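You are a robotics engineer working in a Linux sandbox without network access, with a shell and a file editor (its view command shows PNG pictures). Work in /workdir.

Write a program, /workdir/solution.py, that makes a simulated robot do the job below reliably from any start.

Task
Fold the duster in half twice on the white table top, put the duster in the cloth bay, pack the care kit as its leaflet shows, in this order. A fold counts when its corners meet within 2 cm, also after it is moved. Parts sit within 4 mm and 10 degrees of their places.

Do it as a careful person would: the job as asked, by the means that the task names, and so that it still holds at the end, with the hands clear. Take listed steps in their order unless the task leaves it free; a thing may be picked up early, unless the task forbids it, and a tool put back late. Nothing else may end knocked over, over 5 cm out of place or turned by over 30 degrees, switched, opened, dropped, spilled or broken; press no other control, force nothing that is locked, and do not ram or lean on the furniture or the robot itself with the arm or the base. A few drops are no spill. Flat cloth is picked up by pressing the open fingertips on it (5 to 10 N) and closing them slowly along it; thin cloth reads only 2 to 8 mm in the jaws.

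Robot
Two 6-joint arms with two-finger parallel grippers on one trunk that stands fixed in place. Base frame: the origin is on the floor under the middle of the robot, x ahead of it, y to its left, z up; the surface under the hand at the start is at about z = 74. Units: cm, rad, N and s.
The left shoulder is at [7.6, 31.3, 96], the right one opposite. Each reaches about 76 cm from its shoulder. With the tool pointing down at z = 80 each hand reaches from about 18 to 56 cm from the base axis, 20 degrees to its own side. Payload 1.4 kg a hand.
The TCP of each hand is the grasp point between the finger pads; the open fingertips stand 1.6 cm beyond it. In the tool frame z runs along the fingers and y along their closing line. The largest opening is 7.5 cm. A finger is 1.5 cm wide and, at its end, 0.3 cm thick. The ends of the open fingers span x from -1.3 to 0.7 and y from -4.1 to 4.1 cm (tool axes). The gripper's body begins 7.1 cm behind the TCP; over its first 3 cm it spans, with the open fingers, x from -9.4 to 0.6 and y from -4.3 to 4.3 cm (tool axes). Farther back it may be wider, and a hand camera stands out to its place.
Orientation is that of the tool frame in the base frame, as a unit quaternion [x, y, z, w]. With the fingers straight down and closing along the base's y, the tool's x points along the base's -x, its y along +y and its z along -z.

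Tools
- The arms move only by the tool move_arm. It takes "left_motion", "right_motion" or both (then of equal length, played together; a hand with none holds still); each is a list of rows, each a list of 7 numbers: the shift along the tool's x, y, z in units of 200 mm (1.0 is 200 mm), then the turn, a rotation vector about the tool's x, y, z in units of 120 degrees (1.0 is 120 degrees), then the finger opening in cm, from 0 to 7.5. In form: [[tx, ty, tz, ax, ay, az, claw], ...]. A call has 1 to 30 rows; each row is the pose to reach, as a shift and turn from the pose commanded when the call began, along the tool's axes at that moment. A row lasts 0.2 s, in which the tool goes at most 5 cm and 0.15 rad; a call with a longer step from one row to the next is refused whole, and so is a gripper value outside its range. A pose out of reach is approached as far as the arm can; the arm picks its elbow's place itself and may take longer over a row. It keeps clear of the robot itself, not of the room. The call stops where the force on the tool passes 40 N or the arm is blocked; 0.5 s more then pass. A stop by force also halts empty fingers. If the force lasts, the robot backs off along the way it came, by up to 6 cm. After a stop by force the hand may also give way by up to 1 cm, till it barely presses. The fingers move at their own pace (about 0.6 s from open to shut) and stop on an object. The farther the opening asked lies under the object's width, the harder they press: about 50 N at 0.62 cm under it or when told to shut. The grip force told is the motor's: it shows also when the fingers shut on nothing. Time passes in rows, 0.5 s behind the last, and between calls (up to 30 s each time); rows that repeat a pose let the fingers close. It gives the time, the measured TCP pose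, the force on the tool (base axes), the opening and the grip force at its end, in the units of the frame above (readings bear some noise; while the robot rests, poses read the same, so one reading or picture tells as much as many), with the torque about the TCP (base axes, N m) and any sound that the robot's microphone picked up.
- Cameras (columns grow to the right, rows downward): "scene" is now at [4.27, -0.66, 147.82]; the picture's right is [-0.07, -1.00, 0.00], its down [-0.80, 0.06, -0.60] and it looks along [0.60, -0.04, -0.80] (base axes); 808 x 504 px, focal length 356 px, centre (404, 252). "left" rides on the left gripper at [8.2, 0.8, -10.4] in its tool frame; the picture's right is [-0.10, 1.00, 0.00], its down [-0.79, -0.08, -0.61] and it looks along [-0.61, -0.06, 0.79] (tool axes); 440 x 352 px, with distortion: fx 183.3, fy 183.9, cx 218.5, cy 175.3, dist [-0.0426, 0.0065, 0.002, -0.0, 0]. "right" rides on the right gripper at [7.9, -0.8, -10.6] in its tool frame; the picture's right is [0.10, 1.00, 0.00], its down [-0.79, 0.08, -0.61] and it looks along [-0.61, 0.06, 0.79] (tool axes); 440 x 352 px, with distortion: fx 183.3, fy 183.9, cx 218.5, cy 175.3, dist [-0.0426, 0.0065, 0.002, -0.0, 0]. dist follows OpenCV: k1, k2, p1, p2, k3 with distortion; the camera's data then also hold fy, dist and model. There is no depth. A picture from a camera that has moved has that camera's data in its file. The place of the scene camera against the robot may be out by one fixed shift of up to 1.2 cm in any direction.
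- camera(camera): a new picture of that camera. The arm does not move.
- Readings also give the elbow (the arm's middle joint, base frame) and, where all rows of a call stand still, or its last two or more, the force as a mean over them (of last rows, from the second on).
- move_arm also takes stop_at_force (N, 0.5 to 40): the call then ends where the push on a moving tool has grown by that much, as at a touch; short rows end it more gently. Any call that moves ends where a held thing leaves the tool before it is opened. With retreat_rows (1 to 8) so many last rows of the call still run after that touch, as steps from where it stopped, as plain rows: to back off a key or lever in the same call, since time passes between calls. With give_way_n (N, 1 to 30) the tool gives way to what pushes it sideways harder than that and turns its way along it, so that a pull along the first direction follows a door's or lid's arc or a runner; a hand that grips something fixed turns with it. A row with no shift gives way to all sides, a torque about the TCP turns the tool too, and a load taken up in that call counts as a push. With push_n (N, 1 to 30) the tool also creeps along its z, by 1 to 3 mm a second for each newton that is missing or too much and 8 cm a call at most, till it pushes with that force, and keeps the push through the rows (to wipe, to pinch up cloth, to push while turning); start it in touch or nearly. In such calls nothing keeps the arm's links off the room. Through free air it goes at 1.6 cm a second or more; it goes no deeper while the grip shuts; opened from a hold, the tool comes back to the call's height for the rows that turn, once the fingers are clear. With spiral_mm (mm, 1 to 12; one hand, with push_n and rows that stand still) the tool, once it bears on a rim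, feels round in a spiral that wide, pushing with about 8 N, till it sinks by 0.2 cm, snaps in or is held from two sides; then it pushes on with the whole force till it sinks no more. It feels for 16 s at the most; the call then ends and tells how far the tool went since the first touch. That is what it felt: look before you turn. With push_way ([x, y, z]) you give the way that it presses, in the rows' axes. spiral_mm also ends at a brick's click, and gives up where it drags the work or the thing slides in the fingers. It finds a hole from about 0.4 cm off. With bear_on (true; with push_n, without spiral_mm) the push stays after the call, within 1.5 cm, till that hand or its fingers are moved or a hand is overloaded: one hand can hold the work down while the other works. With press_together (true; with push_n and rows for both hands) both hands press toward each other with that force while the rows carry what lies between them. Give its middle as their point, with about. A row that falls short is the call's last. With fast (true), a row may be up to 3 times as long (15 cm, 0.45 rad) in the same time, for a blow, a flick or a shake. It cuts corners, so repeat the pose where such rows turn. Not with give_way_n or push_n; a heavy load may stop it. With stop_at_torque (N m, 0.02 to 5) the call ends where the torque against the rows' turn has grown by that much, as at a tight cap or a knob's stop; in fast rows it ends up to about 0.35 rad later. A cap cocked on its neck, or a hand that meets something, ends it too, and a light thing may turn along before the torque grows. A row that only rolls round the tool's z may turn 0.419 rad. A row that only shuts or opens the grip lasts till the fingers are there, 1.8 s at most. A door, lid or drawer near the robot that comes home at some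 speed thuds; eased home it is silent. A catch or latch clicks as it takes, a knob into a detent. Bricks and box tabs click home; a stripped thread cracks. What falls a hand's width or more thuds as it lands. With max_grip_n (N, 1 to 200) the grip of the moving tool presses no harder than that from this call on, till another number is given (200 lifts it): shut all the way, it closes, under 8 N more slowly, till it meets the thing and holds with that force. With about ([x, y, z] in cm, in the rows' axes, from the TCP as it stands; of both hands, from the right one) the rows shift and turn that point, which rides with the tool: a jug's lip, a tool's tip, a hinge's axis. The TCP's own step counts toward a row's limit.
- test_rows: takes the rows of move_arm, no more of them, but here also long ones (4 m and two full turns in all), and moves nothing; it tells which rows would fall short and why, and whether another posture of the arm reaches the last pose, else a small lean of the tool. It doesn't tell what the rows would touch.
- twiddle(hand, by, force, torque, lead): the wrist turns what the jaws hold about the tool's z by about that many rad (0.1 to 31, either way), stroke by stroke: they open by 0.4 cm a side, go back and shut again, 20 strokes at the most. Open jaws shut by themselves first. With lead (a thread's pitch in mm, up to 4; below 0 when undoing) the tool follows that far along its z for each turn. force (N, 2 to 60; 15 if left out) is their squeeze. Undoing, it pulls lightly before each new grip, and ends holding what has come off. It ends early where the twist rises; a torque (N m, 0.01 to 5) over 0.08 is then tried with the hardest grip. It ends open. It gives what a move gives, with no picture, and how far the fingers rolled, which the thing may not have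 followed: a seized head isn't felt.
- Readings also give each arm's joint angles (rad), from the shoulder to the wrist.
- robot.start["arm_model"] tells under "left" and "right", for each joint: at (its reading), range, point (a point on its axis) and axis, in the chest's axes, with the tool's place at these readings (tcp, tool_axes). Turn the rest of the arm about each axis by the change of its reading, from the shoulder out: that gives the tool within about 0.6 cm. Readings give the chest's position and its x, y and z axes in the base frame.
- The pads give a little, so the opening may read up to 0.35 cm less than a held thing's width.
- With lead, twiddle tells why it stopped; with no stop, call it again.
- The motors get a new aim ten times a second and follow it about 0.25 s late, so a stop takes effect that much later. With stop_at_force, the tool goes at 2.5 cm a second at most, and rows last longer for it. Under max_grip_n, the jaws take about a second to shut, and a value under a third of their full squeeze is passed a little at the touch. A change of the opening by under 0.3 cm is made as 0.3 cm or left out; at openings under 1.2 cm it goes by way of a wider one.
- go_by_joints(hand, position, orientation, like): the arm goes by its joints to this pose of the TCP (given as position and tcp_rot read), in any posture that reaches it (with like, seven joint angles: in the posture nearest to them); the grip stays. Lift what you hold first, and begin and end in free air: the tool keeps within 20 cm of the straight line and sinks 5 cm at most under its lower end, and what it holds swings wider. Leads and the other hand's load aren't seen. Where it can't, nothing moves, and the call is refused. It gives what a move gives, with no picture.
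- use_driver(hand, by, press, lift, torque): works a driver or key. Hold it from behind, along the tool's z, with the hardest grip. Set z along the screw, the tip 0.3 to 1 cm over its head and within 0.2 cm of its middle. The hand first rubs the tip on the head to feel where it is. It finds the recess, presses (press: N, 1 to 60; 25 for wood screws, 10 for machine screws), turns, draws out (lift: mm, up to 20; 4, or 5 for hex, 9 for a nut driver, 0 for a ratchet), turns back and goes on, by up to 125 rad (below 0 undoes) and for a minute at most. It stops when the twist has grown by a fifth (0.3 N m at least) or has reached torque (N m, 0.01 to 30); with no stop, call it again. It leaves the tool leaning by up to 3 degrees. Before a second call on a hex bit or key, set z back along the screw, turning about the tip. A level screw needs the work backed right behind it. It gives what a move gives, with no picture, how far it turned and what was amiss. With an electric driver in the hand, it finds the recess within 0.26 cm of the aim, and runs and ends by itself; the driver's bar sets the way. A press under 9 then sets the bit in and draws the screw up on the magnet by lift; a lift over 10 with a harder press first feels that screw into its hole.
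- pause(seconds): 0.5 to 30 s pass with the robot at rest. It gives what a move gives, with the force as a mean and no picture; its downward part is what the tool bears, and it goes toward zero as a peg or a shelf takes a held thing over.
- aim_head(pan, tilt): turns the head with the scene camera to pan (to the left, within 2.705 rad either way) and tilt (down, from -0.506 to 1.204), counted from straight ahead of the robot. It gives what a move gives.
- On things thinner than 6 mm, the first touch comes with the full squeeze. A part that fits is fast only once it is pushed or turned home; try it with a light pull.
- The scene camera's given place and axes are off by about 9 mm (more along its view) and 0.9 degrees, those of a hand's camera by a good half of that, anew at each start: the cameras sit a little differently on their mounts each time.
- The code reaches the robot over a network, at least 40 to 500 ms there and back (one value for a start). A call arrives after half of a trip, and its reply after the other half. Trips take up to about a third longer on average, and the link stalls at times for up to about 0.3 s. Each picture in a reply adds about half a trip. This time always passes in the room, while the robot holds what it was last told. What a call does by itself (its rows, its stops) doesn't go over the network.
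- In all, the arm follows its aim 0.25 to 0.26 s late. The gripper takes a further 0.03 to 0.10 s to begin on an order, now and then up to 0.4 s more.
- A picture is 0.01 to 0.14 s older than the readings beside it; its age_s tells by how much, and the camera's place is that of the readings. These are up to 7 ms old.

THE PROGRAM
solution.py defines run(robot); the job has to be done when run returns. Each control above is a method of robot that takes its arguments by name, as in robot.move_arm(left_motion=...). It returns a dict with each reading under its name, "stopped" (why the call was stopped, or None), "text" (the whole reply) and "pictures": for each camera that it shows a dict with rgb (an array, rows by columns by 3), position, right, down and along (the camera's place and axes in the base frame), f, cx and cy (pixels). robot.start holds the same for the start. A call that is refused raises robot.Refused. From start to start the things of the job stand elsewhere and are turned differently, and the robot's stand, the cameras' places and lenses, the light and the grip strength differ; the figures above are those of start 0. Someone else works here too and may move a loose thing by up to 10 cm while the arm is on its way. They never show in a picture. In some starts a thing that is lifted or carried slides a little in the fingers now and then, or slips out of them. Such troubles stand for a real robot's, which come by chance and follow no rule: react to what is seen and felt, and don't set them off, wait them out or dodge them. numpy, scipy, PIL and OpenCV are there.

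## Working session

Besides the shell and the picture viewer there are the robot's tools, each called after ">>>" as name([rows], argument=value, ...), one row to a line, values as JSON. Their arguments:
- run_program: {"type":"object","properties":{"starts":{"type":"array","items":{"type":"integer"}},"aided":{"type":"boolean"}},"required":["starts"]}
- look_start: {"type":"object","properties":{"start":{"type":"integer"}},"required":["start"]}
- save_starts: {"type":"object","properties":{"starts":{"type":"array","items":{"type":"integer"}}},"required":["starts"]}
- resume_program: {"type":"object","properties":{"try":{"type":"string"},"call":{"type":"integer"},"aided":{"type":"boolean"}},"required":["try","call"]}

Start 0 reads:
time: 0.0
left_position: [24.47, 48.9, 96.05]
left_tcp_rot: [-0.002, 1.0, 0.007, 0.0]
left_ft_force: [-0.2, 0.0, -0.3]
left_wrist_torque: [-0.04, 0.01, 0.0]
left_finger_gap: 7.49
left_gripper_force: 0.0
left_joint angles: [-0.684, 0.089, 0.0, 1.81, 1.234, 1.581, -0.681]
left_elbow: [9.4, 32.71, 122.3]
right_position: [31.67, -10.36, 96.21]
right_tcp_rot: [-0.001, 1.0, 0.004, 0.0]
right_ft_force: [-0.1, 0.7, 1.1]
right_wrist_torque: [-0.01, 0.0, 0.0]
right_finger_gap: 7.49
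right_gripper_force: 0.1
right_joint angles: [0.576, 0.333, 0.0, 1.506, 1.3, 1.566, 0.574]
right_elbow: [14.91, -24.22, 120.89]
chest position: [0.01, -0.0, 96.01]
chest axes: [[1.0, 0.0, 0.0], [0.0, 1.0, 0.0], [0.0, 0.0, 1.0]]
head pan, tilt: [-0.073, 0.927]
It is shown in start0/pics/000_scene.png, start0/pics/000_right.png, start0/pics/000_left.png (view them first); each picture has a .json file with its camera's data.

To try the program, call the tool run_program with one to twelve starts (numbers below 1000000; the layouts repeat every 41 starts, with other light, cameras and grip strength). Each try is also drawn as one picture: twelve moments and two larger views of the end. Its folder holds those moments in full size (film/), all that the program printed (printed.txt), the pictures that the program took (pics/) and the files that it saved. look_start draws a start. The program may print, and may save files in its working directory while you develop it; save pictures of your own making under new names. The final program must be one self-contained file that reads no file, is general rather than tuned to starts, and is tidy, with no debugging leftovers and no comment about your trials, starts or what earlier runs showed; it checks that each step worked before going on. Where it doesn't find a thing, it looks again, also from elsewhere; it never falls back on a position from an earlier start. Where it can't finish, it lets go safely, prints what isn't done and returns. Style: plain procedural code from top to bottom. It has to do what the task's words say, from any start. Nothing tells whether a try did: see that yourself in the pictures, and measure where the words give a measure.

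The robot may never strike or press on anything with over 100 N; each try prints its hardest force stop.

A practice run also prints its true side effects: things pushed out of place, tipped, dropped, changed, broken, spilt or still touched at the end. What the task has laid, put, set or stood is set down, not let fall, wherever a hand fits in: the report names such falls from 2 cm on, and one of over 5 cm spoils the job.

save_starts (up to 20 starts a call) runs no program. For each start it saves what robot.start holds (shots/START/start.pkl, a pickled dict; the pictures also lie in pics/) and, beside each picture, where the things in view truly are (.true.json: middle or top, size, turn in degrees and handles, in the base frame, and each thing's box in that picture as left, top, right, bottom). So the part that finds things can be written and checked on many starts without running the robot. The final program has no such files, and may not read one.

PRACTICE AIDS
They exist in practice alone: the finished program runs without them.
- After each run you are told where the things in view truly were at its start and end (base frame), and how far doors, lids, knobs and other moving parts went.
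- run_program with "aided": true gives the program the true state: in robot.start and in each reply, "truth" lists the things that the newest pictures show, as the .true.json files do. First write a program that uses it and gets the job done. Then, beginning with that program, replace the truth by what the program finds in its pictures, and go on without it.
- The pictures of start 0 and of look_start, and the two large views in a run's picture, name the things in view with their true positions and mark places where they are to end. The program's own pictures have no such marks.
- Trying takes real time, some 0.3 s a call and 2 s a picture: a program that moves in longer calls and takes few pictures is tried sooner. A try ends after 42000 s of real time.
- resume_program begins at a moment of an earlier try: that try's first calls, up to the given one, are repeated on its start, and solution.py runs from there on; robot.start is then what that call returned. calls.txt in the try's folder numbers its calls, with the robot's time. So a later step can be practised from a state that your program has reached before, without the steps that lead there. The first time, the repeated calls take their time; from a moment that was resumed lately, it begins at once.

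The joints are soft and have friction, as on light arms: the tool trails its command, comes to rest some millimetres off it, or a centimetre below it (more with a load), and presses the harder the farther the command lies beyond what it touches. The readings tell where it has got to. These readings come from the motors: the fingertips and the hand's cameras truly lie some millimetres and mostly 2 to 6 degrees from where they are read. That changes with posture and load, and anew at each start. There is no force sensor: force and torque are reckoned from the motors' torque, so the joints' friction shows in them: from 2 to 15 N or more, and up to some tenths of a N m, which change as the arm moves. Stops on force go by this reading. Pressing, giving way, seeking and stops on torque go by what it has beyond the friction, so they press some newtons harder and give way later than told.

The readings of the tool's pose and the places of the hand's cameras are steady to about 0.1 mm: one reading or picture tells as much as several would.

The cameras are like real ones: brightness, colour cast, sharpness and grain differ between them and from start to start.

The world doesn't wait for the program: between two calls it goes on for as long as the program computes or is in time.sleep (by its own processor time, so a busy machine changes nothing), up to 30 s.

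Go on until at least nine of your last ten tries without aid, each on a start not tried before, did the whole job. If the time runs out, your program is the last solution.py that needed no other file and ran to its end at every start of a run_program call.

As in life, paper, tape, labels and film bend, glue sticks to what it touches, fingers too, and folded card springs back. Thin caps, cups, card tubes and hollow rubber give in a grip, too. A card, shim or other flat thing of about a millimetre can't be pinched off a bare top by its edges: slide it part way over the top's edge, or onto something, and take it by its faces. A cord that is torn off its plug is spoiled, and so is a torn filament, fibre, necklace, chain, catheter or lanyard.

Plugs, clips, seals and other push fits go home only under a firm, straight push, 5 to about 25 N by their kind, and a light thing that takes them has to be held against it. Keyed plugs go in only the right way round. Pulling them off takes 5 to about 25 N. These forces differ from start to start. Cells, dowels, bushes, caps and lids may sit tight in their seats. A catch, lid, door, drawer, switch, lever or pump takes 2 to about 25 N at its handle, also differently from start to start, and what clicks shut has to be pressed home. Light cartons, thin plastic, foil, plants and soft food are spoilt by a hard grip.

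```bash
cd /workdir; ls -laR . | head -50; cat start0/pics/*.json; nproc; free -g; python3 -c "import cv2, scipy, numpy; print(cv2.__version__, scipy.__version__, numpy.__version__)"
```

```text
.:
total 16
drwxr-xr-x  4 agent agent 4096 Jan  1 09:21 .
drwxr-xr-x 22 root  root  4096 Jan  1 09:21 ..
drwxr-xr-x  2 agent agent 4096 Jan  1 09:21 pics
drwxr-xr-x  3 agent agent 4096 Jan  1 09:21 start0

./pics:
total 8
drwxr-xr-x 2 agent agent 4096 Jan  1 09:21 .
drwxr-xr-x 4 agent agent 4096 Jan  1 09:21 ..

./start0:
total 12
drwxr-xr-x 3 agent agent 4096 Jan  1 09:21 .
drwxr-xr-x 4 agent agent 4096 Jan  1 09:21 ..
drwxr-xr-x 2 agent agent 4096 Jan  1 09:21 pics

./start0/pics:
total 1108
drwxr-xr-x 2 agent agent   4096 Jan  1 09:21 .
drwxr-xr-x 3 agent agent   4096 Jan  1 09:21 ..
-rw-r--r-- 1 agent agent    271 Jan  1  1970 000_left.json
-rw-r--r-- 1 agent agent 208446 Jan  1  1970 000_left.png
-rw-r--r-- 1 agent agent    270 Jan  1  1970 000_right.json
-rw-r--r-- 1 agent agent 215076 Jan  1  1970 000_right.png
-rw-r--r-- 1 agent agent    195 Jan  1  1970 000_scene.json
-rw-r--r-- 1 agent agent 686543 Jan  1  1970 000_scene.png
{"position": [16.3, 49.54, 106.58], "right": [0.0943, 0.9954, 0.0145], "down": [0.7864, -0.0834, 0.6121], "along": [0.6105, -0.0463, -0.7906], "f": 183.3, "cx": 218.5, "cy": 175.3, "fy": 183.9, "dist": [-0.0426, 0.0065, 0.002, -0.0, 0], "model": "radial", "age_s": 0.118}{"position": [23.74, -11.17, 106.84], "right": [-0.099, 0.9951, 0.006], "down": [0.7868, 0.0746, 0.6127], "along": [0.6092, 0.0653, -0.7903], "f": 183.3, "cx": 218.5, "cy": 175.3, "fy": 183.9, "dist": [-0.0426, 0.0065, 0.002, -0.0, 0], "model": "radial", "age_s": 0.127}{"position": [4.27, -0.66, 147.82], "right": [-0.074, -0.9973, 0.0], "down": [-0.7972, 0.0591, -0.6009], "along": [0.5992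, -0.0444, -0.7993], "f": 355.7, "cx": 404.0, "cy": 252.0, "age_s": 0.136}2
               total        used        free      shared  buff/cache   available
Mem:               3           0           3           0           0           3
Swap:              0           0           0
4.12.0 1.16.1 2.3.5
```

View /workdir/start0/pics/000_scene.png

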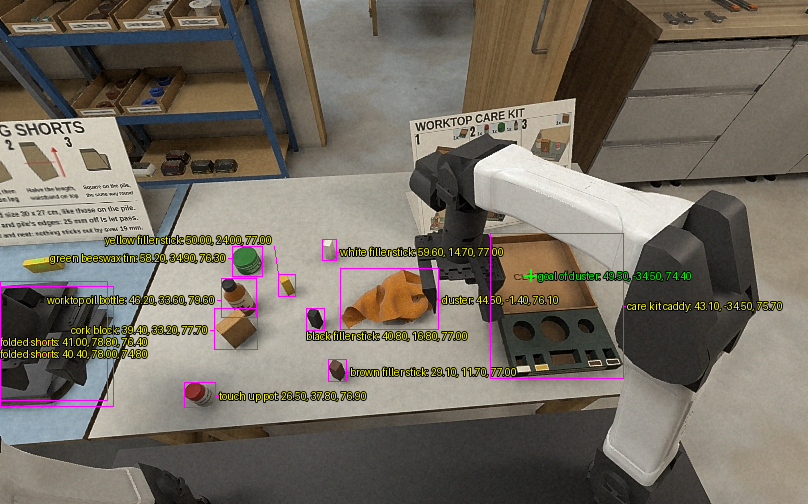

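View /workdir/start0/pics/000_right.png

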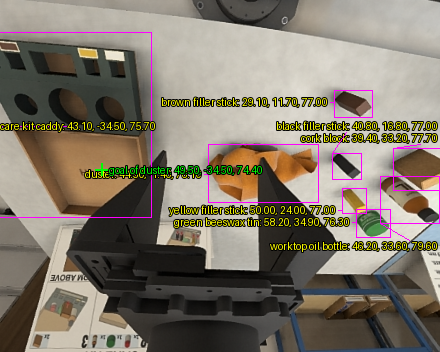

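View /workdir/start0/pics/000_left.png

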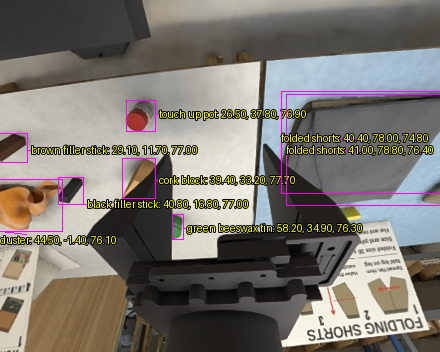

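>>> save_starts(starts=[0,1,2,3,4,5,6,7,8,9,10,11,12,13,14,15,16,17,18,19])

```text
shots/0: start.pkl, pics/000_scene.true.json, pics/000_right.true.json, pics/000_left.true.json
shots/1: start.pkl, pics/000_scene.true.json, pics/000_right.true.json, pics/000_left.true.json
shots/2: start.pkl, pics/000_scene.true.json, pics/000_right.true.json, pics/000_left.true.json
shots/3: start.pkl, pics/000_scene.true.json, pics/000_right.true.json, pics/000_left.true.json
shots/4: start.pkl, pics/000_scene.true.json, pics/000_right.true.json, pics/000_left.true.json
shots/5: start.pkl, pics/000_scene.true.json, pics/000_right.true.json, pics/000_left.true.json
shots/6: start.pkl, pics/000_scene.true.json, pics/000_right.true.json, pics/000_left.true.json
shots/7: start.pkl, pics/000_scene.true.json, pics/000_right.true.json, pics/000_left.true.json
shots/8: start.pkl, pics/000_scene.true.json, pics/000_right.true.json, pics/000_left.true.json
shots/9: start.pkl, pics/000_scene.true.json, pics/000_right.true.json, pics/000_left.true.json
shots/10: start.pkl, pics/000_scene.true.json, pics/000_right.true.json, pics/000_left.true.json
shots/11: start.pkl, pics/000_scene.true.json, pics/000_right.true.json, pics/000_left.true.json
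shots/12: start.pkl, pics/000_scene.true.json, pics/000_right.true.json, pics/000_left.true.json
shots/13: start.pkl, pics/000_scene.true.json, pics/000_right.true.json, pics/000_left.true.json
shots/14: start.pkl, pics/000_scene.true.json, pics/000_right.true.json, pics/000_left.true.json
shots/15: start.pkl, pics/000_scene.true.json, pics/000_right.true.json, pics/000_left.true.json
shots/16: start.pkl, pics/000_scene.true.json, pics/000_right.true.json, pics/000_left.true.json
shots/17: start.pkl, pics/000_scene.true.json, pics/000_right.true.json, pics/000_left.true.json
shots/18: start.pkl, pics/000_scene.true.json, pics/000_right.true.json, pics/000_left.true.json
shots/19: start.pkl, pics/000_scene.true.json, pics/000_right.true.json, pics/000_left.true.json
```

>>> look_start(start=1)

```text
time: 0.0
left_position: [34.05, 20.0, 96.17]
left_tcp_rot: [0.001, 1.0, 0.002, 0.0]
left_ft_force: [0.5, 0.2, 0.4]
left_wrist_torque: [0.01, 0.02, -0.02]
left_finger_gap: 7.5
left_gripper_force: 0.0
left_joint angles: [0.3, 0.258, 0.0, 1.604, 1.279, 1.574, 0.298]
left_elbow: [14.39, 27.4, 121.51]
right_position: [31.12, -12.73, 96.39]
right_tcp_rot: [0.0, 1.0, 0.003, 0.006]
right_ft_force: [0.1, 0.1, 0.0]
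right_wrist_torque: [-0.01, 0.0, 0.01]
right_finger_gap: 7.5
right_gripper_force: 0.2
right_joint angles: [0.531, 0.257, 0.0, 1.597, 1.276, 1.573, 0.531]
right_elbow: [13.51, -25.6, 121.51]
chest position: [0.0, 0.01, 96.01]
chest axes: [[1.0, -0.0002, 0.0], [0.0002, 1.0, 0.0], [0.0, 0.0, 1.0]]
head pan, tilt: [0.103, 1.054]
pictures: runs/002_start1/pics/000_scene.png, runs/002_start1/pics/000_right.png, runs/002_start1/pics/000_left.png
```

>>> save_starts(starts=[20,21,22,23,24,25,26,27,28,29,30])

```text
shots/20: start.pkl, pics/000_scene.true.json, pics/000_right.true.json, pics/000_left.true.json
shots/21: start.pkl, pics/000_scene.true.json, pics/000_right.true.json, pics/000_left.true.json
shots/22: start.pkl, pics/000_scene.true.json, pics/000_right.true.json, pics/000_left.true.json
shots/23: start.pkl, pics/000_scene.true.json, pics/000_right.true.json, pics/000_left.true.json
shots/24: start.pkl, pics/000_scene.true.json, pics/000_right.true.json, pics/000_left.true.json
shots/25: start.pkl, pics/000_scene.true.json, pics/000_right.true.json, pics/000_left.true.json
shots/26: start.pkl, pics/000_scene.true.json, pics/000_right.true.json, pics/000_left.true.json
shots/27: start.pkl, pics/000_scene.true.json, pics/000_right.true.json, pics/000_left.true.json
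shots/28: start.pkl, pics/000_scene.true.json, pics/000_right.true.json, pics/000_left.true.json
shots/29: start.pkl, pics/000_scene.true.json, pics/000_right.true.json, pics/000_left.true.json
shots/30: start.pkl, pics/000_scene.true.json, pics/000_right.true.json, pics/000_left.true.json
```

```bash
cd /workdir; ls shots/0 shots/0/pics runs/*; cat shots/0/pics/000_scene.true.json; python3 -c "
import pickle
d=pickle.load(open('shots/0/start.pkl','rb'))
for k,v in d.items():
    if k!='pictures': print(k, repr(v))
for k,v in d['pictures'].items(): print(k, {a:(b if a!='rgb' else b.shape) for a,b in v.items()})
"
```

```text
runs/002_start1:
pics

shots/0:
pics
start.pkl

shots/0/pics:
000_left.json
000_left.png
000_left.true.json
000_right.json
000_right.png
000_right.true.json
000_scene.json
000_scene.png
000_scene.true.json
{"time_s": 0.0, "things": [{"name": "duster", "centre": [44.5, -1.4, 76.1], "corners": [[52.5, -2.8, 77.1], [42.5, 11.9, 74.2], [39.2, 10.0, 74.1], [45.0, -10.8, 74.2]], "top_z": 79.7, "own_corners": [[39.5, -3.5, 74.1], [48.4, -9.6, 74.1], [40.3, -5.3, 78.1], [39.2, 10.0, 74.1]], "lies_open": 0.23, "box": [340, 268, 438, 329]}, {"name": "white table top", "top": [56.0, -2.0, 74.0], "size": [118.0, 68.0], "yaw": -90.0}, {"name": "cloth bay", "top": [49.5, -34.5, 74.4], "size": [20.8, 20.8], "yaw": -90.0}, {"name": "worktop oil bottle", "centre": [46.2, 33.6, 79.6], "size": [4.4, 4.4, 11.2], "yaw": 90.0, "tilt": 0, "foot_top_z": [74.0, 85.2], "box": [221, 278, 256, 317]}, {"name": "green beeswax tin", "centre": [58.2, 34.9, 76.3], "size": [5.9, 5.9, 4.6], "yaw": -35.0, "tilt": 0, "foot_top_z": [74.0, 78.6], "box": [232, 246, 262, 276]}, {"name": "touch up pot", "centre": [26.5, 37.8, 76.9], "size": [3.2, 3.2, 5.8], "yaw": 155.0, "tilt": 0, "foot_top_z":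 [74.0, 79.8], "box": [184, 382, 215, 407]}, {"name": "cork block", "centre": [39.4, 33.2, 77.7], "size": [5.7, 2.7, 7.5], "yaw": 136.0, "tilt": 0, "foot_top_z": [74.0, 81.5], "box": [214, 308, 257, 349]}, {"name": "brown filler stick", "centre": [29.1, 11.7, 77.0], "size": [1.9, 1.9, 6.0], "yaw": -33.0, "tilt": 0, "foot_top_z": [74.0, 80.0], "box": [328, 359, 346, 381]}, {"name": "white filler stick", "centre": [59.6, 14.7, 77.0], "size": [1.9, 1.9, 6.0], "yaw": 73.0, "tilt": 0, "foot_top_z": [74.0, 80.0], "box": [322, 239, 336, 260]}, {"name": "black filler stick", "centre": [40.8, 16.8, 77.0], "size": [1.9, 1.9, 6.0], "yaw": -26.0, "tilt": 0, "foot_top_z": [74.0, 80.0], "box": [306, 308, 324, 330]}, {"name": "yellow filler stick", "centre": [50.0, 24.0, 77.0], "size": [1.9, 1.9, 6.0], "yaw": 122.0, "tilt": 0, "foot_top_z": [74.0, 80.0], "box": [278, 274, 295, 296]}, {"name": "care kit caddy", "centre": [43.1, -34.5, 75.7], "size": [22.0, 34.7, 3.4], "yaw": -90.0, "tilt": 0, "foot_top_z": [74.0, 77.4], "box": [490, 233, 623, 378]}, {"name": "folded shorts", "centre": [41.0, 78.8, 76.4], "size": [31.7, 27.8, 1.6], "yaw": -89.0, "tilt": 0, "foot_top_z": [75.3, 77.4], "box": [0, 281, 107, 400]}, {"name": "folded shorts", "centre": [40.4, 78.0, 74.8], "size": [31.7, 27.8, 1.6], "yaw": -91.0, "tilt": 0, "foot_top_z": [73.7, 75.8], "box": [0, 286, 113, 406]}]}stopped None
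text 'time: 0.0\nleft_position: [24.47, 48.9, 96.05]\nleft_tcp_rot: [-0.002, 1.0, 0.007, 0.0]\nleft_ft_force: [-0.2, 0.0, -0.3]\nleft_wrist_torque: [-0.04, 0.01, 0.0]\nleft_finger_gap: 7.49\nleft_gripper_force: 0.0\nleft_joint angles: [-0.684, 0.089, 0.0, 1.81, 1.234, 1.581, -0.681]\nleft_elbow: [9.4, 32.71, 122.3]\nright_position: [31.67, -10.36, 96.21]\nright_tcp_rot: [-0.001, 1.0, 0.004, 0.0]\nright_ft_force: [-0.1, 0.7, 1.1]\nright_wrist_torque: [-0.01, 0.0, 0.0]\nright_finger_gap: 7.49\nright_gripper_force: 0.1\nright_joint angles: [0.576, 0.333, 0.0, 1.506, 1.3, 1.566, 0.574]\nright_elbow: [14.91, -24.22, 120.89]\nchest position: [0.01, -0.0, 96.01]\nchest axes: [[1.0, 0.0, 0.0], [0.0, 1.0, 0.0], [0.0, 0.0, 1.0]]\nhead pan, tilt: [-0.073, 0.927]'
time 0.0
left_position [24.47, 48.9, 96.05]
left_tcp_rot [-0.002, 1.0, 0.007, 0.0]
left_ft_force [-0.2, 0.0, -0.3]
left_wrist_torque [-0.04, 0.01, 0.0]
left_finger_gap 7.49
left_gripper_force 0.0
left_joint angles [-0.684, 0.089, 0.0, 1.81, 1.234, 1.581, -0.681]
left_elbow [9.4, 32.71, 122.3]
right_position [31.67, -10.36, 96.21]
right_tcp_rot [-0.001, 1.0, 0.004, 0.0]
right_ft_force [-0.1, 0.7, 1.1]
right_wrist_torque [-0.01, 0.0, 0.0]
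right_finger_gap 7.49
right_gripper_force 0.1
right_joint angles [0.576, 0.333, 0.0, 1.506, 1.3, 1.566, 0.574]
right_elbow [14.91, -24.22, 120.89]
chest position [0.01, -0.0, 96.01]
chest axes [[1.0, 0.0, 0.0], [0.0, 1.0, 0.0], [0.0, 0.0, 1.0]]
head pan, tilt [-0.073, 0.927]
arm_model {'left': {'at': [-0.68487, 0.08814, 0.0, 1.81043, 1.23325, 1.58144, -0.68103], 'range': [[-2.58309, 3.01942], [-1.53589, 2.05949], [0.0, 0.0], [0.03491, 3.05433], [-1.53589, 1.53589], [0.03491, 3.10669], [-2.05949, 2.05949]], 'point': [[6.0, 30.0, -4.09], [7.55, 31.26, 0.0], [7.55, 31.26, 0.0], [9.35, 32.73, 26.3], [28.81, 48.63, 24.09], [31.93, 51.17, 16.73], [28.87, 48.73, 13.16]], 'axis': [[0.0, 0.0, -1.0], [-0.6325, 0.7745, 0.0], [0.0, 0.0, 0.0], [-0.6325, 0.7745, 0.0], [-0.6325, 0.7745, 0.0], [0.7745, 0.6325, 0.0098], [-0.0008, -0.0145, 0.9999]], 'slides': [False, False, False, False, False, False, False], 'tcp': [24.48, 48.9, 0.06], 'tool_axes': [[-1.0, -0.0039, -0.0009], [-0.0039, 0.9999, 0.0145], [0.0008, 0.0145, -0.9999]]}, 'right': {'at': [0.57648, 0.33371, 0.0, 1.5057, 1.29957, 1.56521, 0.57439], 'range': [[-2.58309, 3.01942], [-1.53589, 2.05949], [0.0, 0.0], [0.03491, 3.05433], [-1.53589, 1.53589], [0.03491, 3.10669], [-2.05949, 2.05949]], 'point': [[6.0, -30.0, -4.09], [7.68, -28.91, 0.0], [7.68, -28.91, 0.0], [14.92, -24.19, 24.94], [36.06, -10.45, 24.23], [39.39, -8.29, 16.84], [36.08, -10.42, 13.3]], 'axis': [[0.0, 0.0, 1.0], [-0.5451, 0.8384, 0.0], [0.0, 0.0, 0.0], [-0.5451, 0.8384, 0.0], [-0.5451, 0.8384, 0.0], [-0.8384, -0.5451, -0.0028], [-0.0007, 0.0061, -1.0]], 'slides': [False, False, False, False, False, False, False], 'tcp': [31.67, -10.35, 0.2], 'tool_axes': [[-1.0, -0.0021, 0.0007], [-0.0021, 1.0, 0.0061], [-0.0007, 0.0061, -1.0]]}}
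scene {'position': array([  4.27,  -0.66, 147.82]), 'right': array([-0.074 , -0.9973,  0.    ]), 'down': array([-0.7972,  0.0591, -0.6009]), 'along': array([ 0.5992, -0.0444, -0.7993]), 'f': 355.7, 'cx': 404.0, 'cy': 252.0, 'age_s': 0.136, 'rgb': (504, 808, 3)}
right {'position': array([ 23.74, -11.17, 106.84]), 'right': array([-0.099 ,  0.9951,  0.006 ]), 'down': array([0.7868, 0.0746, 0.6127]), 'along': array([ 0.6092,  0.0653, -0.7903]), 'f': 183.3, 'cx': 218.5, 'cy': 175.3, 'fy': 183.9, 'dist': array([-0.0426,  0.0065,  0.002 , -0.    ,  0.    ]), 'model': 'radial', 'age_s': 0.127, 'rgb': (352, 440, 3)}
left {'position': array([ 16.3 ,  49.54, 106.58]), 'right': array([0.0943, 0.9954, 0.0145]), 'down': array([ 0.7864, -0.0834,  0.6121]), 'along': array([ 0.6105, -0.0463, -0.7906]), 'f': 183.3, 'cx': 218.5, 'cy': 175.3, 'fy': 183.9, 'dist': array([-0.0426,  0.0065,  0.002 , -0.    ,  0.    ]), 'model': 'radial', 'age_s': 0.118, 'rgb': (352, 440, 3)}
```

View /workdir/runs/002_start1/pics/000_scene.png

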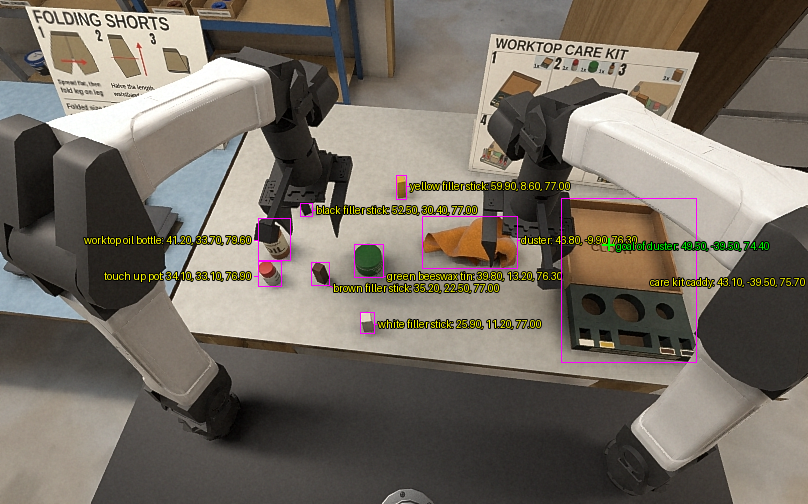

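```bash
cd /workdir; cat > summ.py <<'E'
import json,pickle
for s in range(31):
    t=json.load(open(f'shots/{s}/pics/000_scene.true.json'))
    d=pickle.load(open(f'shots/{s}/start.pkl','rb'))
    print('==',s,d['left_position'],d['right_position'],d['head pan, tilt'], d['pictures']['scene']['f'])
    o=[]
    for th in t['things']:
        if th['name']=='duster': print('   duster',th['centre'],th['top_z'],th['lies_open'],th['own_corners'])
        elif 'top' in th: o.append(f"{th['name']} {th['top']} {th['size']} {th['yaw']}")
        elif 'caddy' in th['name']: o.append(f"caddy {th['centre']} {th['size']} {th['yaw']}")
    print('   ',' | '.join(o))
E
python3 summ.py
```

```text
== 0 [24.47, 48.9, 96.05] [31.67, -10.36, 96.21] [-0.073, 0.927] 355.7
   duster [44.5, -1.4, 76.1] 79.7 0.23 [[39.5, -3.5, 74.1], [48.4, -9.6, 74.1], [40.3, -5.3, 78.1], [39.2, 10.0, 74.1]]
    white table top [56.0, -2.0, 74.0] [118.0, 68.0] -90.0 | cloth bay [49.5, -34.5, 74.4] [20.8, 20.8] -90.0 | caddy [43.1, -34.5, 75.7] [22.0, 34.7, 3.4] -90.0
== 1 [34.05, 20.0, 96.17] [31.12, -12.73, 96.39] [0.103, 1.054] 381.8
   duster [46.8, -9.9, 76.3] 80.0 0.2 [[42.0, -10.0, 74.1], [47.0, -18.9, 74.1], [41.4, -12.8, 78.1], [45.3, 1.7, 74.1]]
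    white table top [56.0, -7.0, 74.0] [118.0, 68.0] -90.0 | cloth bay [49.5, -39.5, 74.4] [20.8, 20.8] -90.0 | caddy [43.1, -39.5, 75.7] [22.0, 34.7, 3.4] -90.0
== 2 [25.42, 47.19, 96.03] [31.32, -11.46, 96.19] [0.119, 0.986] 359.0
   duster [44.5, -6.2, 76.3] 80.7 0.22 [[39.2, -7.3, 74.1], [45.0, -16.7, 75.5], [38.6, -6.6, 78.0], [44.6, 5.8, 74.6]]
    white table top [61.0, -7.0, 74.0] [118.0, 68.0] -90.0 | cloth bay [54.5, -39.5, 74.4] [20.8, 20.8] -90.0 | caddy [48.1, -39.5, 75.7] [22.0, 34.7, 3.4] -90.0
== 3 [26.07, 46.06, 101.26] [29.9, -14.86, 98.86] [-0.106, 1.14] 350.0
   duster [41.4, -12.6, 76.3] 80.3 0.23 [[35.3, -12.5, 74.1], [38.0, -22.5, 74.1], [36.0, -12.8, 78.3], [43.4, -1.0, 74.1]]
    white table top [51.0, -12.0, 74.0] [118.0, 68.0] -90.0 | cloth bay [44.5, -44.5, 74.4] [20.8, 20.8] -90.0 | caddy [38.1, -44.5, 75.7] [22.0, 34.7, 3.4] -90.0
== 4 [28.96, 42.07, 96.0] [28.58, -17.42, 100.09] [-0.033, 1.098] 316.6
   duster [40.5, -19.1, 76.1] 79.7 0.21 [[37.0, -22.6, 74.1], [45.7, -28.6, 74.9], [37.5, -24.2, 78.6], [35.1, -7.2, 74.1]]
    white table top [51.0, -17.0, 74.0] [118.0, 68.0] -90.0 | cloth bay [44.5, -49.5, 74.4] [20.8, 20.8] -90.0 | caddy [38.1, -49.5, 75.7] [22.0, 34.7, 3.4] -90.0
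== 5 [26.55, 45.6, 101.34] [30.37, -13.79, 101.51] [-0.089, 1.194] 340.8
   duster [45.0, -14.4, 76.0] 80.3 0.21 [[39.8, -17.1, 74.1], [48.6, -24.8, 74.1], [41.0, -18.5, 78.3], [42.2, -1.1, 74.1]]
    white table top [56.0, -12.0, 74.0] [118.0, 68.0] -90.0 | cloth bay [49.5, -44.5, 74.4] [20.8, 20.8] -90.0 | caddy [43.1, -44.5, 75.7] [22.0, 34.7, 3.4] -90.0
== 6 [32.24, 23.0, 96.16] [26.91, -4.67, 96.13] [-0.003, 1.103] 364.6
   duster [36.2, -2.5, 76.1] 79.7 0.21 [[32.0, -5.7, 74.1], [41.3, -10.2, 74.1], [33.0, -6.4, 75.9], [27.2, 6.9, 74.1]]
    white table top [51.0, -2.0, 74.0] [118.0, 68.0] -90.0 | cloth bay [44.5, -34.5, 74.4] [20.8, 20.8] -90.0 | caddy [38.1, -34.5, 75.7] [22.0, 34.7, 3.4] -90.0
== 7 [30.24, 14.04, 102.09] [30.65, -12.96, 96.17] [-0.143, 1.176] 416.5
   duster [38.2, -7.2, 76.0] 79.5 0.21 [[35.4, -12.6, 74.1], [43.7, -16.1, 74.1], [33.9, -11.5, 77.5], [33.6, 4.1, 74.1]]
    white table top [46.0, -7.0, 74.0] [118.0, 68.0] -90.0 | cloth bay [39.5, -39.5, 74.4] [20.8, 20.8] -90.0 | caddy [33.1, -39.5, 75.7] [22.0, 34.7, 3.4] -90.0
== 8 [27.35, 44.99, 96.15] [34.86, -18.35, 96.16] [0.017, 1.045] 363.0
   duster [49.2, -6.9, 76.0] 79.9 0.24 [[43.6, -7.7, 74.1], [49.0, -16.7, 74.1], [43.5, -7.3, 77.0], [49.8, 6.1, 76.7]]
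    white table top [61.0, -12.0, 74.0] [118.0, 68.0] -90.0 | cloth bay [54.5, -44.5, 74.4] [20.8, 20.8] -90.0 | caddy [48.1, -44.5, 75.7] [22.0, 34.7, 3.4] -90.0
== 9 [28.43, 42.88, 95.88] [29.11, -16.3, 102.61] [-0.049, 1.059] 353.6
   duster [46.4, -18.3, 76.2] 79.9 0.21 [[41.6, -18.1, 74.1], [44.7, -27.9, 74.1], [39.1, -16.8, 77.1], [54.7, -7.0, 74.1]]
    white table top [51.0, -17.0, 74.0] [118.0, 68.0] -90.0 | cloth bay [44.5, -49.5, 74.4] [20.8, 20.8] -90.0 | caddy [38.1, -49.5, 75.7] [22.0, 34.7, 3.4] -90.0
== 10 [34.97, 18.43, 96.18] [31.2, -12.02, 96.21] [-0.182, 1.166] 325.1
   duster [39.9, -7.0, 76.3] 80.2 0.21 [[34.7, -8.7, 74.1], [41.4, -16.6, 75.3], [36.0, -10.6, 79.5], [35.4, 5.1, 74.1]]
    white table top [46.0, -7.0, 74.0] [118.0, 68.0] -90.0 | cloth bay [39.5, -39.5, 74.4] [20.8, 20.8] -90.0 | caddy [33.1, -39.5, 75.7] [22.0, 34.7, 3.4] -90.0
== 11 [27.93, 43.35, 95.98] [33.73, -20.48, 96.17] [-0.112, 1.152] 391.8
   duster [52.4, -10.5, 76.5] 80.1 0.22 [[47.9, -13.5, 74.1], [56.0, -19.0, 74.1], [47.2, -16.3, 78.2], [48.5, 1.3, 74.1]]
    white table top [56.0, -12.0, 74.0] [118.0, 68.0] -90.0 | cloth bay [49.5, -44.5, 74.4] [20.8, 20.8] -90.0 | caddy [43.1, -44.5, 75.7] [22.0, 34.7, 3.4] -90.0
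== 12 [28.03, 43.87, 100.96] [35.81, -24.79, 96.2] [-0.051, 1.087] 368.8
   duster [42.4, -13.5, 76.0] 79.9 0.23 [[37.6, -16.2, 74.3], [45.8, -22.8, 74.1], [36.9, -16.3, 74.4], [36.5, -2.3, 74.1]]
    white table top [51.0, -17.0, 74.0] [118.0, 68.0] -90.0 | cloth bay [44.5, -49.5, 74.4] [20.8, 20.8] -90.0 | caddy [38.1, -49.5, 75.7] [22.0, 34.7, 3.4] -90.0
== 13 [26.76, 45.93, 98.38] [35.27, -17.65, 96.17] [0.096, 0.998] 375.1
   duster [40.3, -5.9, 76.1] 79.5 0.22 [[36.4, -9.4, 74.1], [45.4, -14.4, 74.1], [36.1, -11.2, 77.9], [33.3, 4.3, 74.1]]
    white table top [56.0, -7.0, 74.0] [118.0, 68.0] -90.0 | cloth bay [49.5, -39.5, 74.4] [20.8, 20.8] -90.0 | caddy [43.1, -39.5, 75.7] [22.0, 34.7, 3.4] -90.0
== 14 [29.17, 16.38, 98.69] [32.12, -8.74, 96.16] [-0.012, 1.103] 351.8
   duster [35.6, 2.2, 76.0] 79.5 0.22 [[30.9, 1.5, 74.1], [37.1, -7.0, 74.1], [29.6, -0.6, 76.0], [33.2, 14.6, 74.1]]
    white table top [51.0, -2.0, 74.0] [118.0, 68.0] -90.0 | cloth bay [44.5, -34.5, 74.4] [20.8, 20.8] -90.0 | caddy [38.1, -34.5, 75.7] [22.0, 34.7, 3.4] -90.0
== 15 [28.92, 16.38, 102.21] [30.7, -13.02, 96.18] [0.08, 1.033] 378.6
   duster [47.3, -9.1, 75.8] 79.2 0.21 [[42.2, -9.1, 74.1], [44.8, -19.0, 74.1], [42.1, -11.7, 78.5], [49.1, 3.6, 74.1]]
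    white table top [56.0, -7.0, 74.0] [118.0, 68.0] -90.0 | cloth bay [49.5, -39.5, 74.4] [20.8, 20.8] -90.0 | caddy [43.1, -39.5, 75.7] [22.0, 34.7, 3.4] -90.0
== 16 [29.47, 15.91, 99.26] [31.67, -10.79, 96.15] [-0.016, 1.063] 318.4
   duster [40.4, -4.7, 75.9] 79.5 0.21 [[35.8, -5.4, 74.1], [42.1, -15.2, 74.1], [35.8, -7.2, 78.9], [39.0, 9.1, 74.1]]
    white table top [51.0, -2.0, 74.0] [118.0, 68.0] -90.0 | cloth bay [44.5, -34.5, 74.4] [20.8, 20.8] -90.0 | caddy [38.1, -34.5, 75.7] [22.0, 34.7, 3.4] -90.0
== 17 [22.97, 50.19, 96.23] [26.45, -6.67, 98.88] [0.117, 0.998] 308.9
   duster [43.4, 9.2, 76.2] 80.0 0.21 [[39.3, 7.1, 74.1], [45.1, -2.2, 74.1], [39.2, 3.6, 77.7], [44.3, 22.1, 74.4]]
    white table top [61.0, 3.0, 74.0] [118.0, 68.0] -90.0 | cloth bay [54.5, -29.5, 74.4] [20.8, 20.8] -90.0 | caddy [48.1, -29.5, 75.7] [22.0, 34.7, 3.4] -90.0
== 18 [24.55, 48.68, 96.06] [26.47, -6.58, 96.23] [0.099, 0.997] 377.3
   duster [52.9, -1.7, 75.9] 79.7 0.24 [[47.8, -1.3, 74.1], [49.8, -13.3, 74.1], [47.7, -2.7, 77.8], [57.2, 10.9, 74.1]]
    white table top [66.0, -2.0, 74.0] [118.0, 68.0] -90.0 | cloth bay [59.5, -34.5, 74.4] [20.8, 20.8] -90.0 | caddy [53.1, -34.5, 75.7] [22.0, 34.7, 3.4] -90.0
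== 19 [28.57, 42.7, 100.3] [28.52, -17.47, 100.85] [0.087, 1.049] 324.1
   duster [38.8, -13.2, 76.4] 80.7 0.21 [[33.3, -15.1, 74.1], [42.2, -20.6, 74.1], [32.4, -17.3, 76.2], [33.2, -2.7, 74.1]]
    white table top [51.0, -12.0, 74.0] [118.0, 68.0] -90.0 | cloth bay [44.5, -44.5, 74.4] [20.8, 20.8] -90.0 | caddy [38.1, -44.5, 75.7] [22.0, 34.7, 3.4] -90.0
== 20 [21.94, 50.9, 98.48] [26.6, -6.2, 96.16] [0.061, 1.03] 397.2
   duster [54.4, 8.0, 75.7] 79.2 0.21 [[49.6, 7.6, 74.1], [52.5, -3.2, 74.1], [48.2, 7.0, 77.4], [60.6, 20.1, 74.1]]
    white table top [61.0, 3.0, 74.0] [118.0, 68.0] -90.0 | cloth bay [54.5, -29.5, 74.4] [20.8, 20.8] -90.0 | caddy [48.1, -29.5, 75.7] [22.0, 34.7, 3.4] -90.0
== 21 [29.08, 41.69, 96.17] [34.42, -19.23, 96.18] [-0.019, 1.031] 368.9
   duster [49.1, -17.2, 76.3] 79.9 0.22 [[45.2, -20.5, 74.1], [53.9, -25.7, 74.1], [45.2, -21.4, 78.3], [41.5, -6.6, 74.1]]
    white table top [56.0, -17.0, 74.0] [118.0, 68.0] -90.0 | cloth bay [49.5, -49.5, 74.4] [20.8, 20.8] -90.0 | caddy [43.1, -49.5, 75.7] [22.0, 34.7, 3.4] -90.0
== 22 [26.08, 46.6, 102.02] [30.38, -13.82, 98.75] [0.14, 1.023] 324.4
   duster [48.8, -9.8, 76.4] 80.9 0.22 [[44.4, -7.8, 74.9], [46.9, -21.5, 75.1], [45.6, -10.7, 80.6], [50.1, 3.1, 76.5]]
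    white table top [56.0, -7.0, 74.0] [118.0, 68.0] -90.0 | cloth bay [49.5, -39.5, 74.4] [20.8, 20.8] -90.0 | caddy [43.1, -39.5, 75.7] [22.0, 34.7, 3.4] -90.0
== 23 [22.21, 50.55, 96.12] [26.51, -6.6, 96.17] [0.08, 1.018] 329.3
   duster [51.5, 1.9, 76.2] 80.5 0.21 [[46.2, 2.4, 74.1], [51.0, -9.8, 74.1], [46.0, -0.5, 78.6], [55.7, 14.9, 74.1]]
    white table top [61.0, 3.0, 74.0] [118.0, 68.0] -90.0 | cloth bay [54.5, -29.5, 74.4] [20.8, 20.8] -90.0 | caddy [48.1, -29.5, 75.7] [22.0, 34.7, 3.4] -90.0
== 24 [30.3, 13.78, 96.13] [29.9, -14.94, 100.49] [0.08, 1.121] 337.8
   duster [36.5, -10.2, 76.4] 80.3 0.2 [[31.6, -12.7, 74.1], [38.3, -21.2, 74.1], [33.6, -15.1, 79.5], [32.9, 0.3, 74.1]]
    white table top [51.0, -12.0, 74.0] [118.0, 68.0] -90.0 | cloth bay [44.5, -44.5, 74.4] [20.8, 20.8] -90.0 | caddy [38.1, -44.5, 75.7] [22.0, 34.7, 3.4] -90.0
== 25 [29.02, 42.57, 95.93] [30.9, -24.13, 98.32] [0.035, 1.114] 373.8
   duster [35.2, -14.2, 76.1] 79.6 0.21 [[30.4, -15.0, 74.1], [36.5, -25.5, 74.1], [29.6, -18.3, 77.8], [36.3, -0.8, 74.1]]
    white table top [46.0, -12.0, 74.0] [118.0, 68.0] -90.0 | cloth bay [39.5, -44.5, 74.4] [20.8, 20.8] -90.0 | caddy [33.1, -44.5, 75.7] [22.0, 34.7, 3.4] -90.0
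== 26 [23.14, 49.49, 96.17] [31.71, -10.2, 96.18] [0.038, 1.035] 328.6
   duster [49.4, 10.2, 76.0] 79.4 0.25 [[43.9, 7.5, 74.1], [52.4, 0.3, 74.1], [43.4, 7.7, 76.0], [44.7, 21.6, 74.1]]
    white table top [56.0, 3.0, 74.0] [118.0, 68.0] -90.0 | cloth bay [49.5, -29.5, 74.4] [20.8, 20.8] -90.0 | caddy [43.1, -29.5, 75.7] [22.0, 34.7, 3.4] -90.0
== 27 [33.69, 29.51, 96.96] [26.79, -5.4, 97.08] [0.007, 1.011] 322.9
   duster [54.5, 1.3, 76.3] 80.1 0.21 [[49.1, 1.2, 74.2], [53.0, -9.9, 74.2], [48.7, -0.9, 78.9], [57.4, 14.3, 74.1]]
    cloth bay [54.5, -34.5, 74.4] [20.8, 20.8] -90.0 | caddy [48.1, -34.5, 75.7] [22.0, 34.7, 3.4] -90.0
== 28 [23.44, 48.62, 101.21] [32.36, -8.19, 96.13] [-0.058, 1.08] 404.2
   duster [41.3, -3.2, 76.2] 80.2 0.23 [[36.6, -6.9, 74.1], [45.4, -12.2, 74.6], [37.5, -7.1, 78.6], [33.8, 8.7, 74.1]]
    white table top [51.0, -2.0, 74.0] [118.0, 68.0] -90.0 | cloth bay [44.5, -34.5, 74.4] [20.8, 20.8] -90.0 | caddy [38.1, -34.5, 75.7] [22.0, 34.7, 3.4] -90.0
== 29 [31.03, 24.42, 96.22] [27.05, -3.71, 96.15] [0.026, 1.117] 329.0
   duster [44.6, 5.1, 76.0] 79.7 0.21 [[39.4, 4.4, 74.1], [42.4, -6.0, 74.1], [38.4, 2.6, 78.0], [48.4, 17.6, 74.1]]
    cloth bay [44.5, -29.5, 74.4] [20.8, 20.8] -90.0 | caddy [38.1, -29.5, 75.7] [22.0, 34.7, 3.4] -90.0
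== 30 [28.33, 43.02, 95.94] [32.31, -22.57, 96.22] [0.005, 1.1] 301.4
   duster [50.4, -15.8, 75.9] 79.4 0.22 [[44.9, -16.0, 74.1], [49.1, -26.1, 74.1], [43.6, -17.9, 77.9], [52.4, -2.7, 74.1]]
    white table top [56.0, -17.0, 74.0] [118.0, 68.0] -90.0 | cloth bay [49.5, -49.5, 74.4] [20.8, 20.8] -90.0 | caddy [43.1, -49.5, 75.7] [22.0, 34.7, 3.4] -90.0
```

```bash
cd /workdir; cat > mont.py <<'E'
import pickle,cv2,numpy as np,sys
ss=[int(a) for a in sys.argv[1:]]
ims=[]
for s in ss:
    d=pickle.load(open(f'shots/{s}/start.pkl','rb'))
    im=d['pictures']['scene']['rgb'][:,:,::-1].copy()
    cv2.putText(im,str(s),(10,30),0,1,(0,0,255),2)
    ims.append(im)
rows=[np.hstack(ims[i:i+2]) for i in range(0,len(ims),2)]
cv2.imwrite('/tmp/m.png',np.vstack(rows))
E
python3 mont.py 2 3 4 5 6 7
```

```text
(no output)
```

View /tmp/m.png

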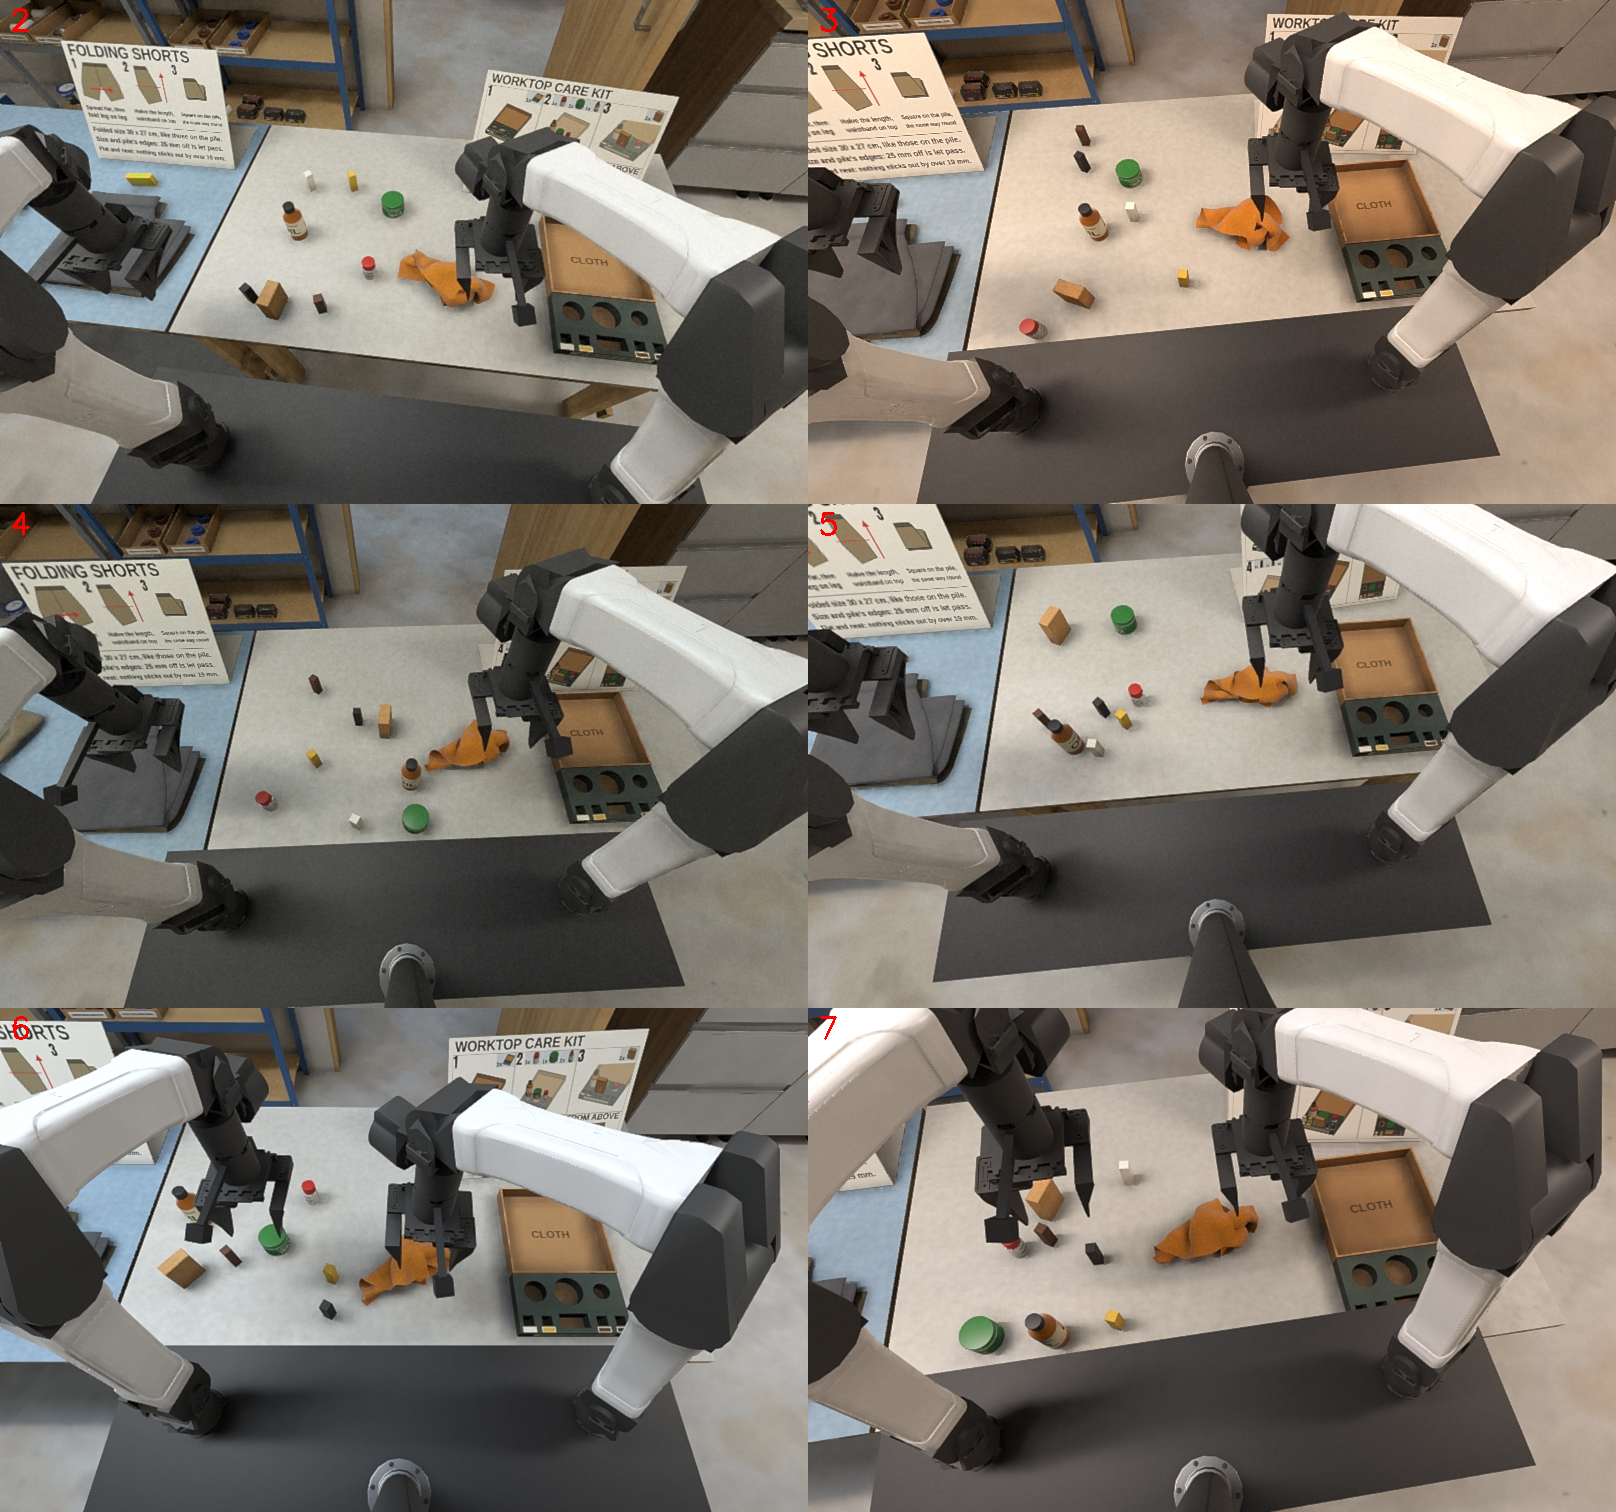

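```bash
cd /workdir; cat > solution.py <<'E'
import numpy as np, time, cv2
from scipy.spatial.transform import Rotation as Rot
CMD={}
def down(yaw=0,pitch=0):
    return Rot.from_euler('z',yaw)*Rot.from_euler('y',-pitch)*Rot.from_quat([0,1,0,0])
def rows(h,p,r,g,n):
    p0,r0=CMD[h]
    d=r0.inv().apply(np.array(p)-p0); w=(r0.inv()*r).as_rotvec()
    return [list(d*k/n/20)+list(w*k/n/np.radians(120))+[g] for k in range(1,n+1)]
def go(robot,h,p,r,g=7.5,**kw):
    p0,r0=CMD[h]
    n=int(max(np.linalg.norm(np.array(p)-p0)/3.5,(r0.inv()*r).magnitude()/0.12,1))+1
    t=time.time()
    o=robot.move_arm(**{h+'_motion':rows(h,p,r,g,n)},**kw)
    CMD[h]=(np.array(p,float),r)
    print('go',h,p,'->',o[h+'_position'],np.degrees((Rot.from_quat(o[h+'_tcp_rot'])*r.inv()).as_rotvec()).round(1),o['stopped'],list(o['pictures']),round(time.time()-t,2),o['time'])
    return o
def run(robot):
    s=robot.start
    print(dir(robot))
    for h in('left','right'): CMD[h]=(np.array(s[h+'_position']),Rot.from_quat(s[h+'_tcp_rot']))
    o=go(robot,'right',[20,-60,105],down())
    print(o['text']); print({k:v for k,v in o.items() if k not in('pictures','text')})
    o=robot.aim_head(pan=-0.45,tilt=0.75); print(o['text'],list(o['pictures']))
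    t=time.time();o=robot.camera(camera='scene'); print(o['text'],list(o.keys()),time.time()-t)
    o=go(robot,'right',[45,-30,105],down(0,0.6))
    o=robot.camera(camera='right')
    o=go(robot,'right',[55,-30,98],down(0,0.6))
    o=robot.camera(camera='right')
    o=go(robot,'right',[58,-34,92],down(0,0.6))
    o=robot.camera(camera='right')
    o=go(robot,'right',[32,-34,92],down(0,0))
    o=robot.camera(camera='right')
    o=go(robot,'right',[32,-34,85],down(0,0))
    o=robot.camera(camera='right')
    print(o['truth'] if 'truth' in o else None)
E
```

```text
(no output)
```

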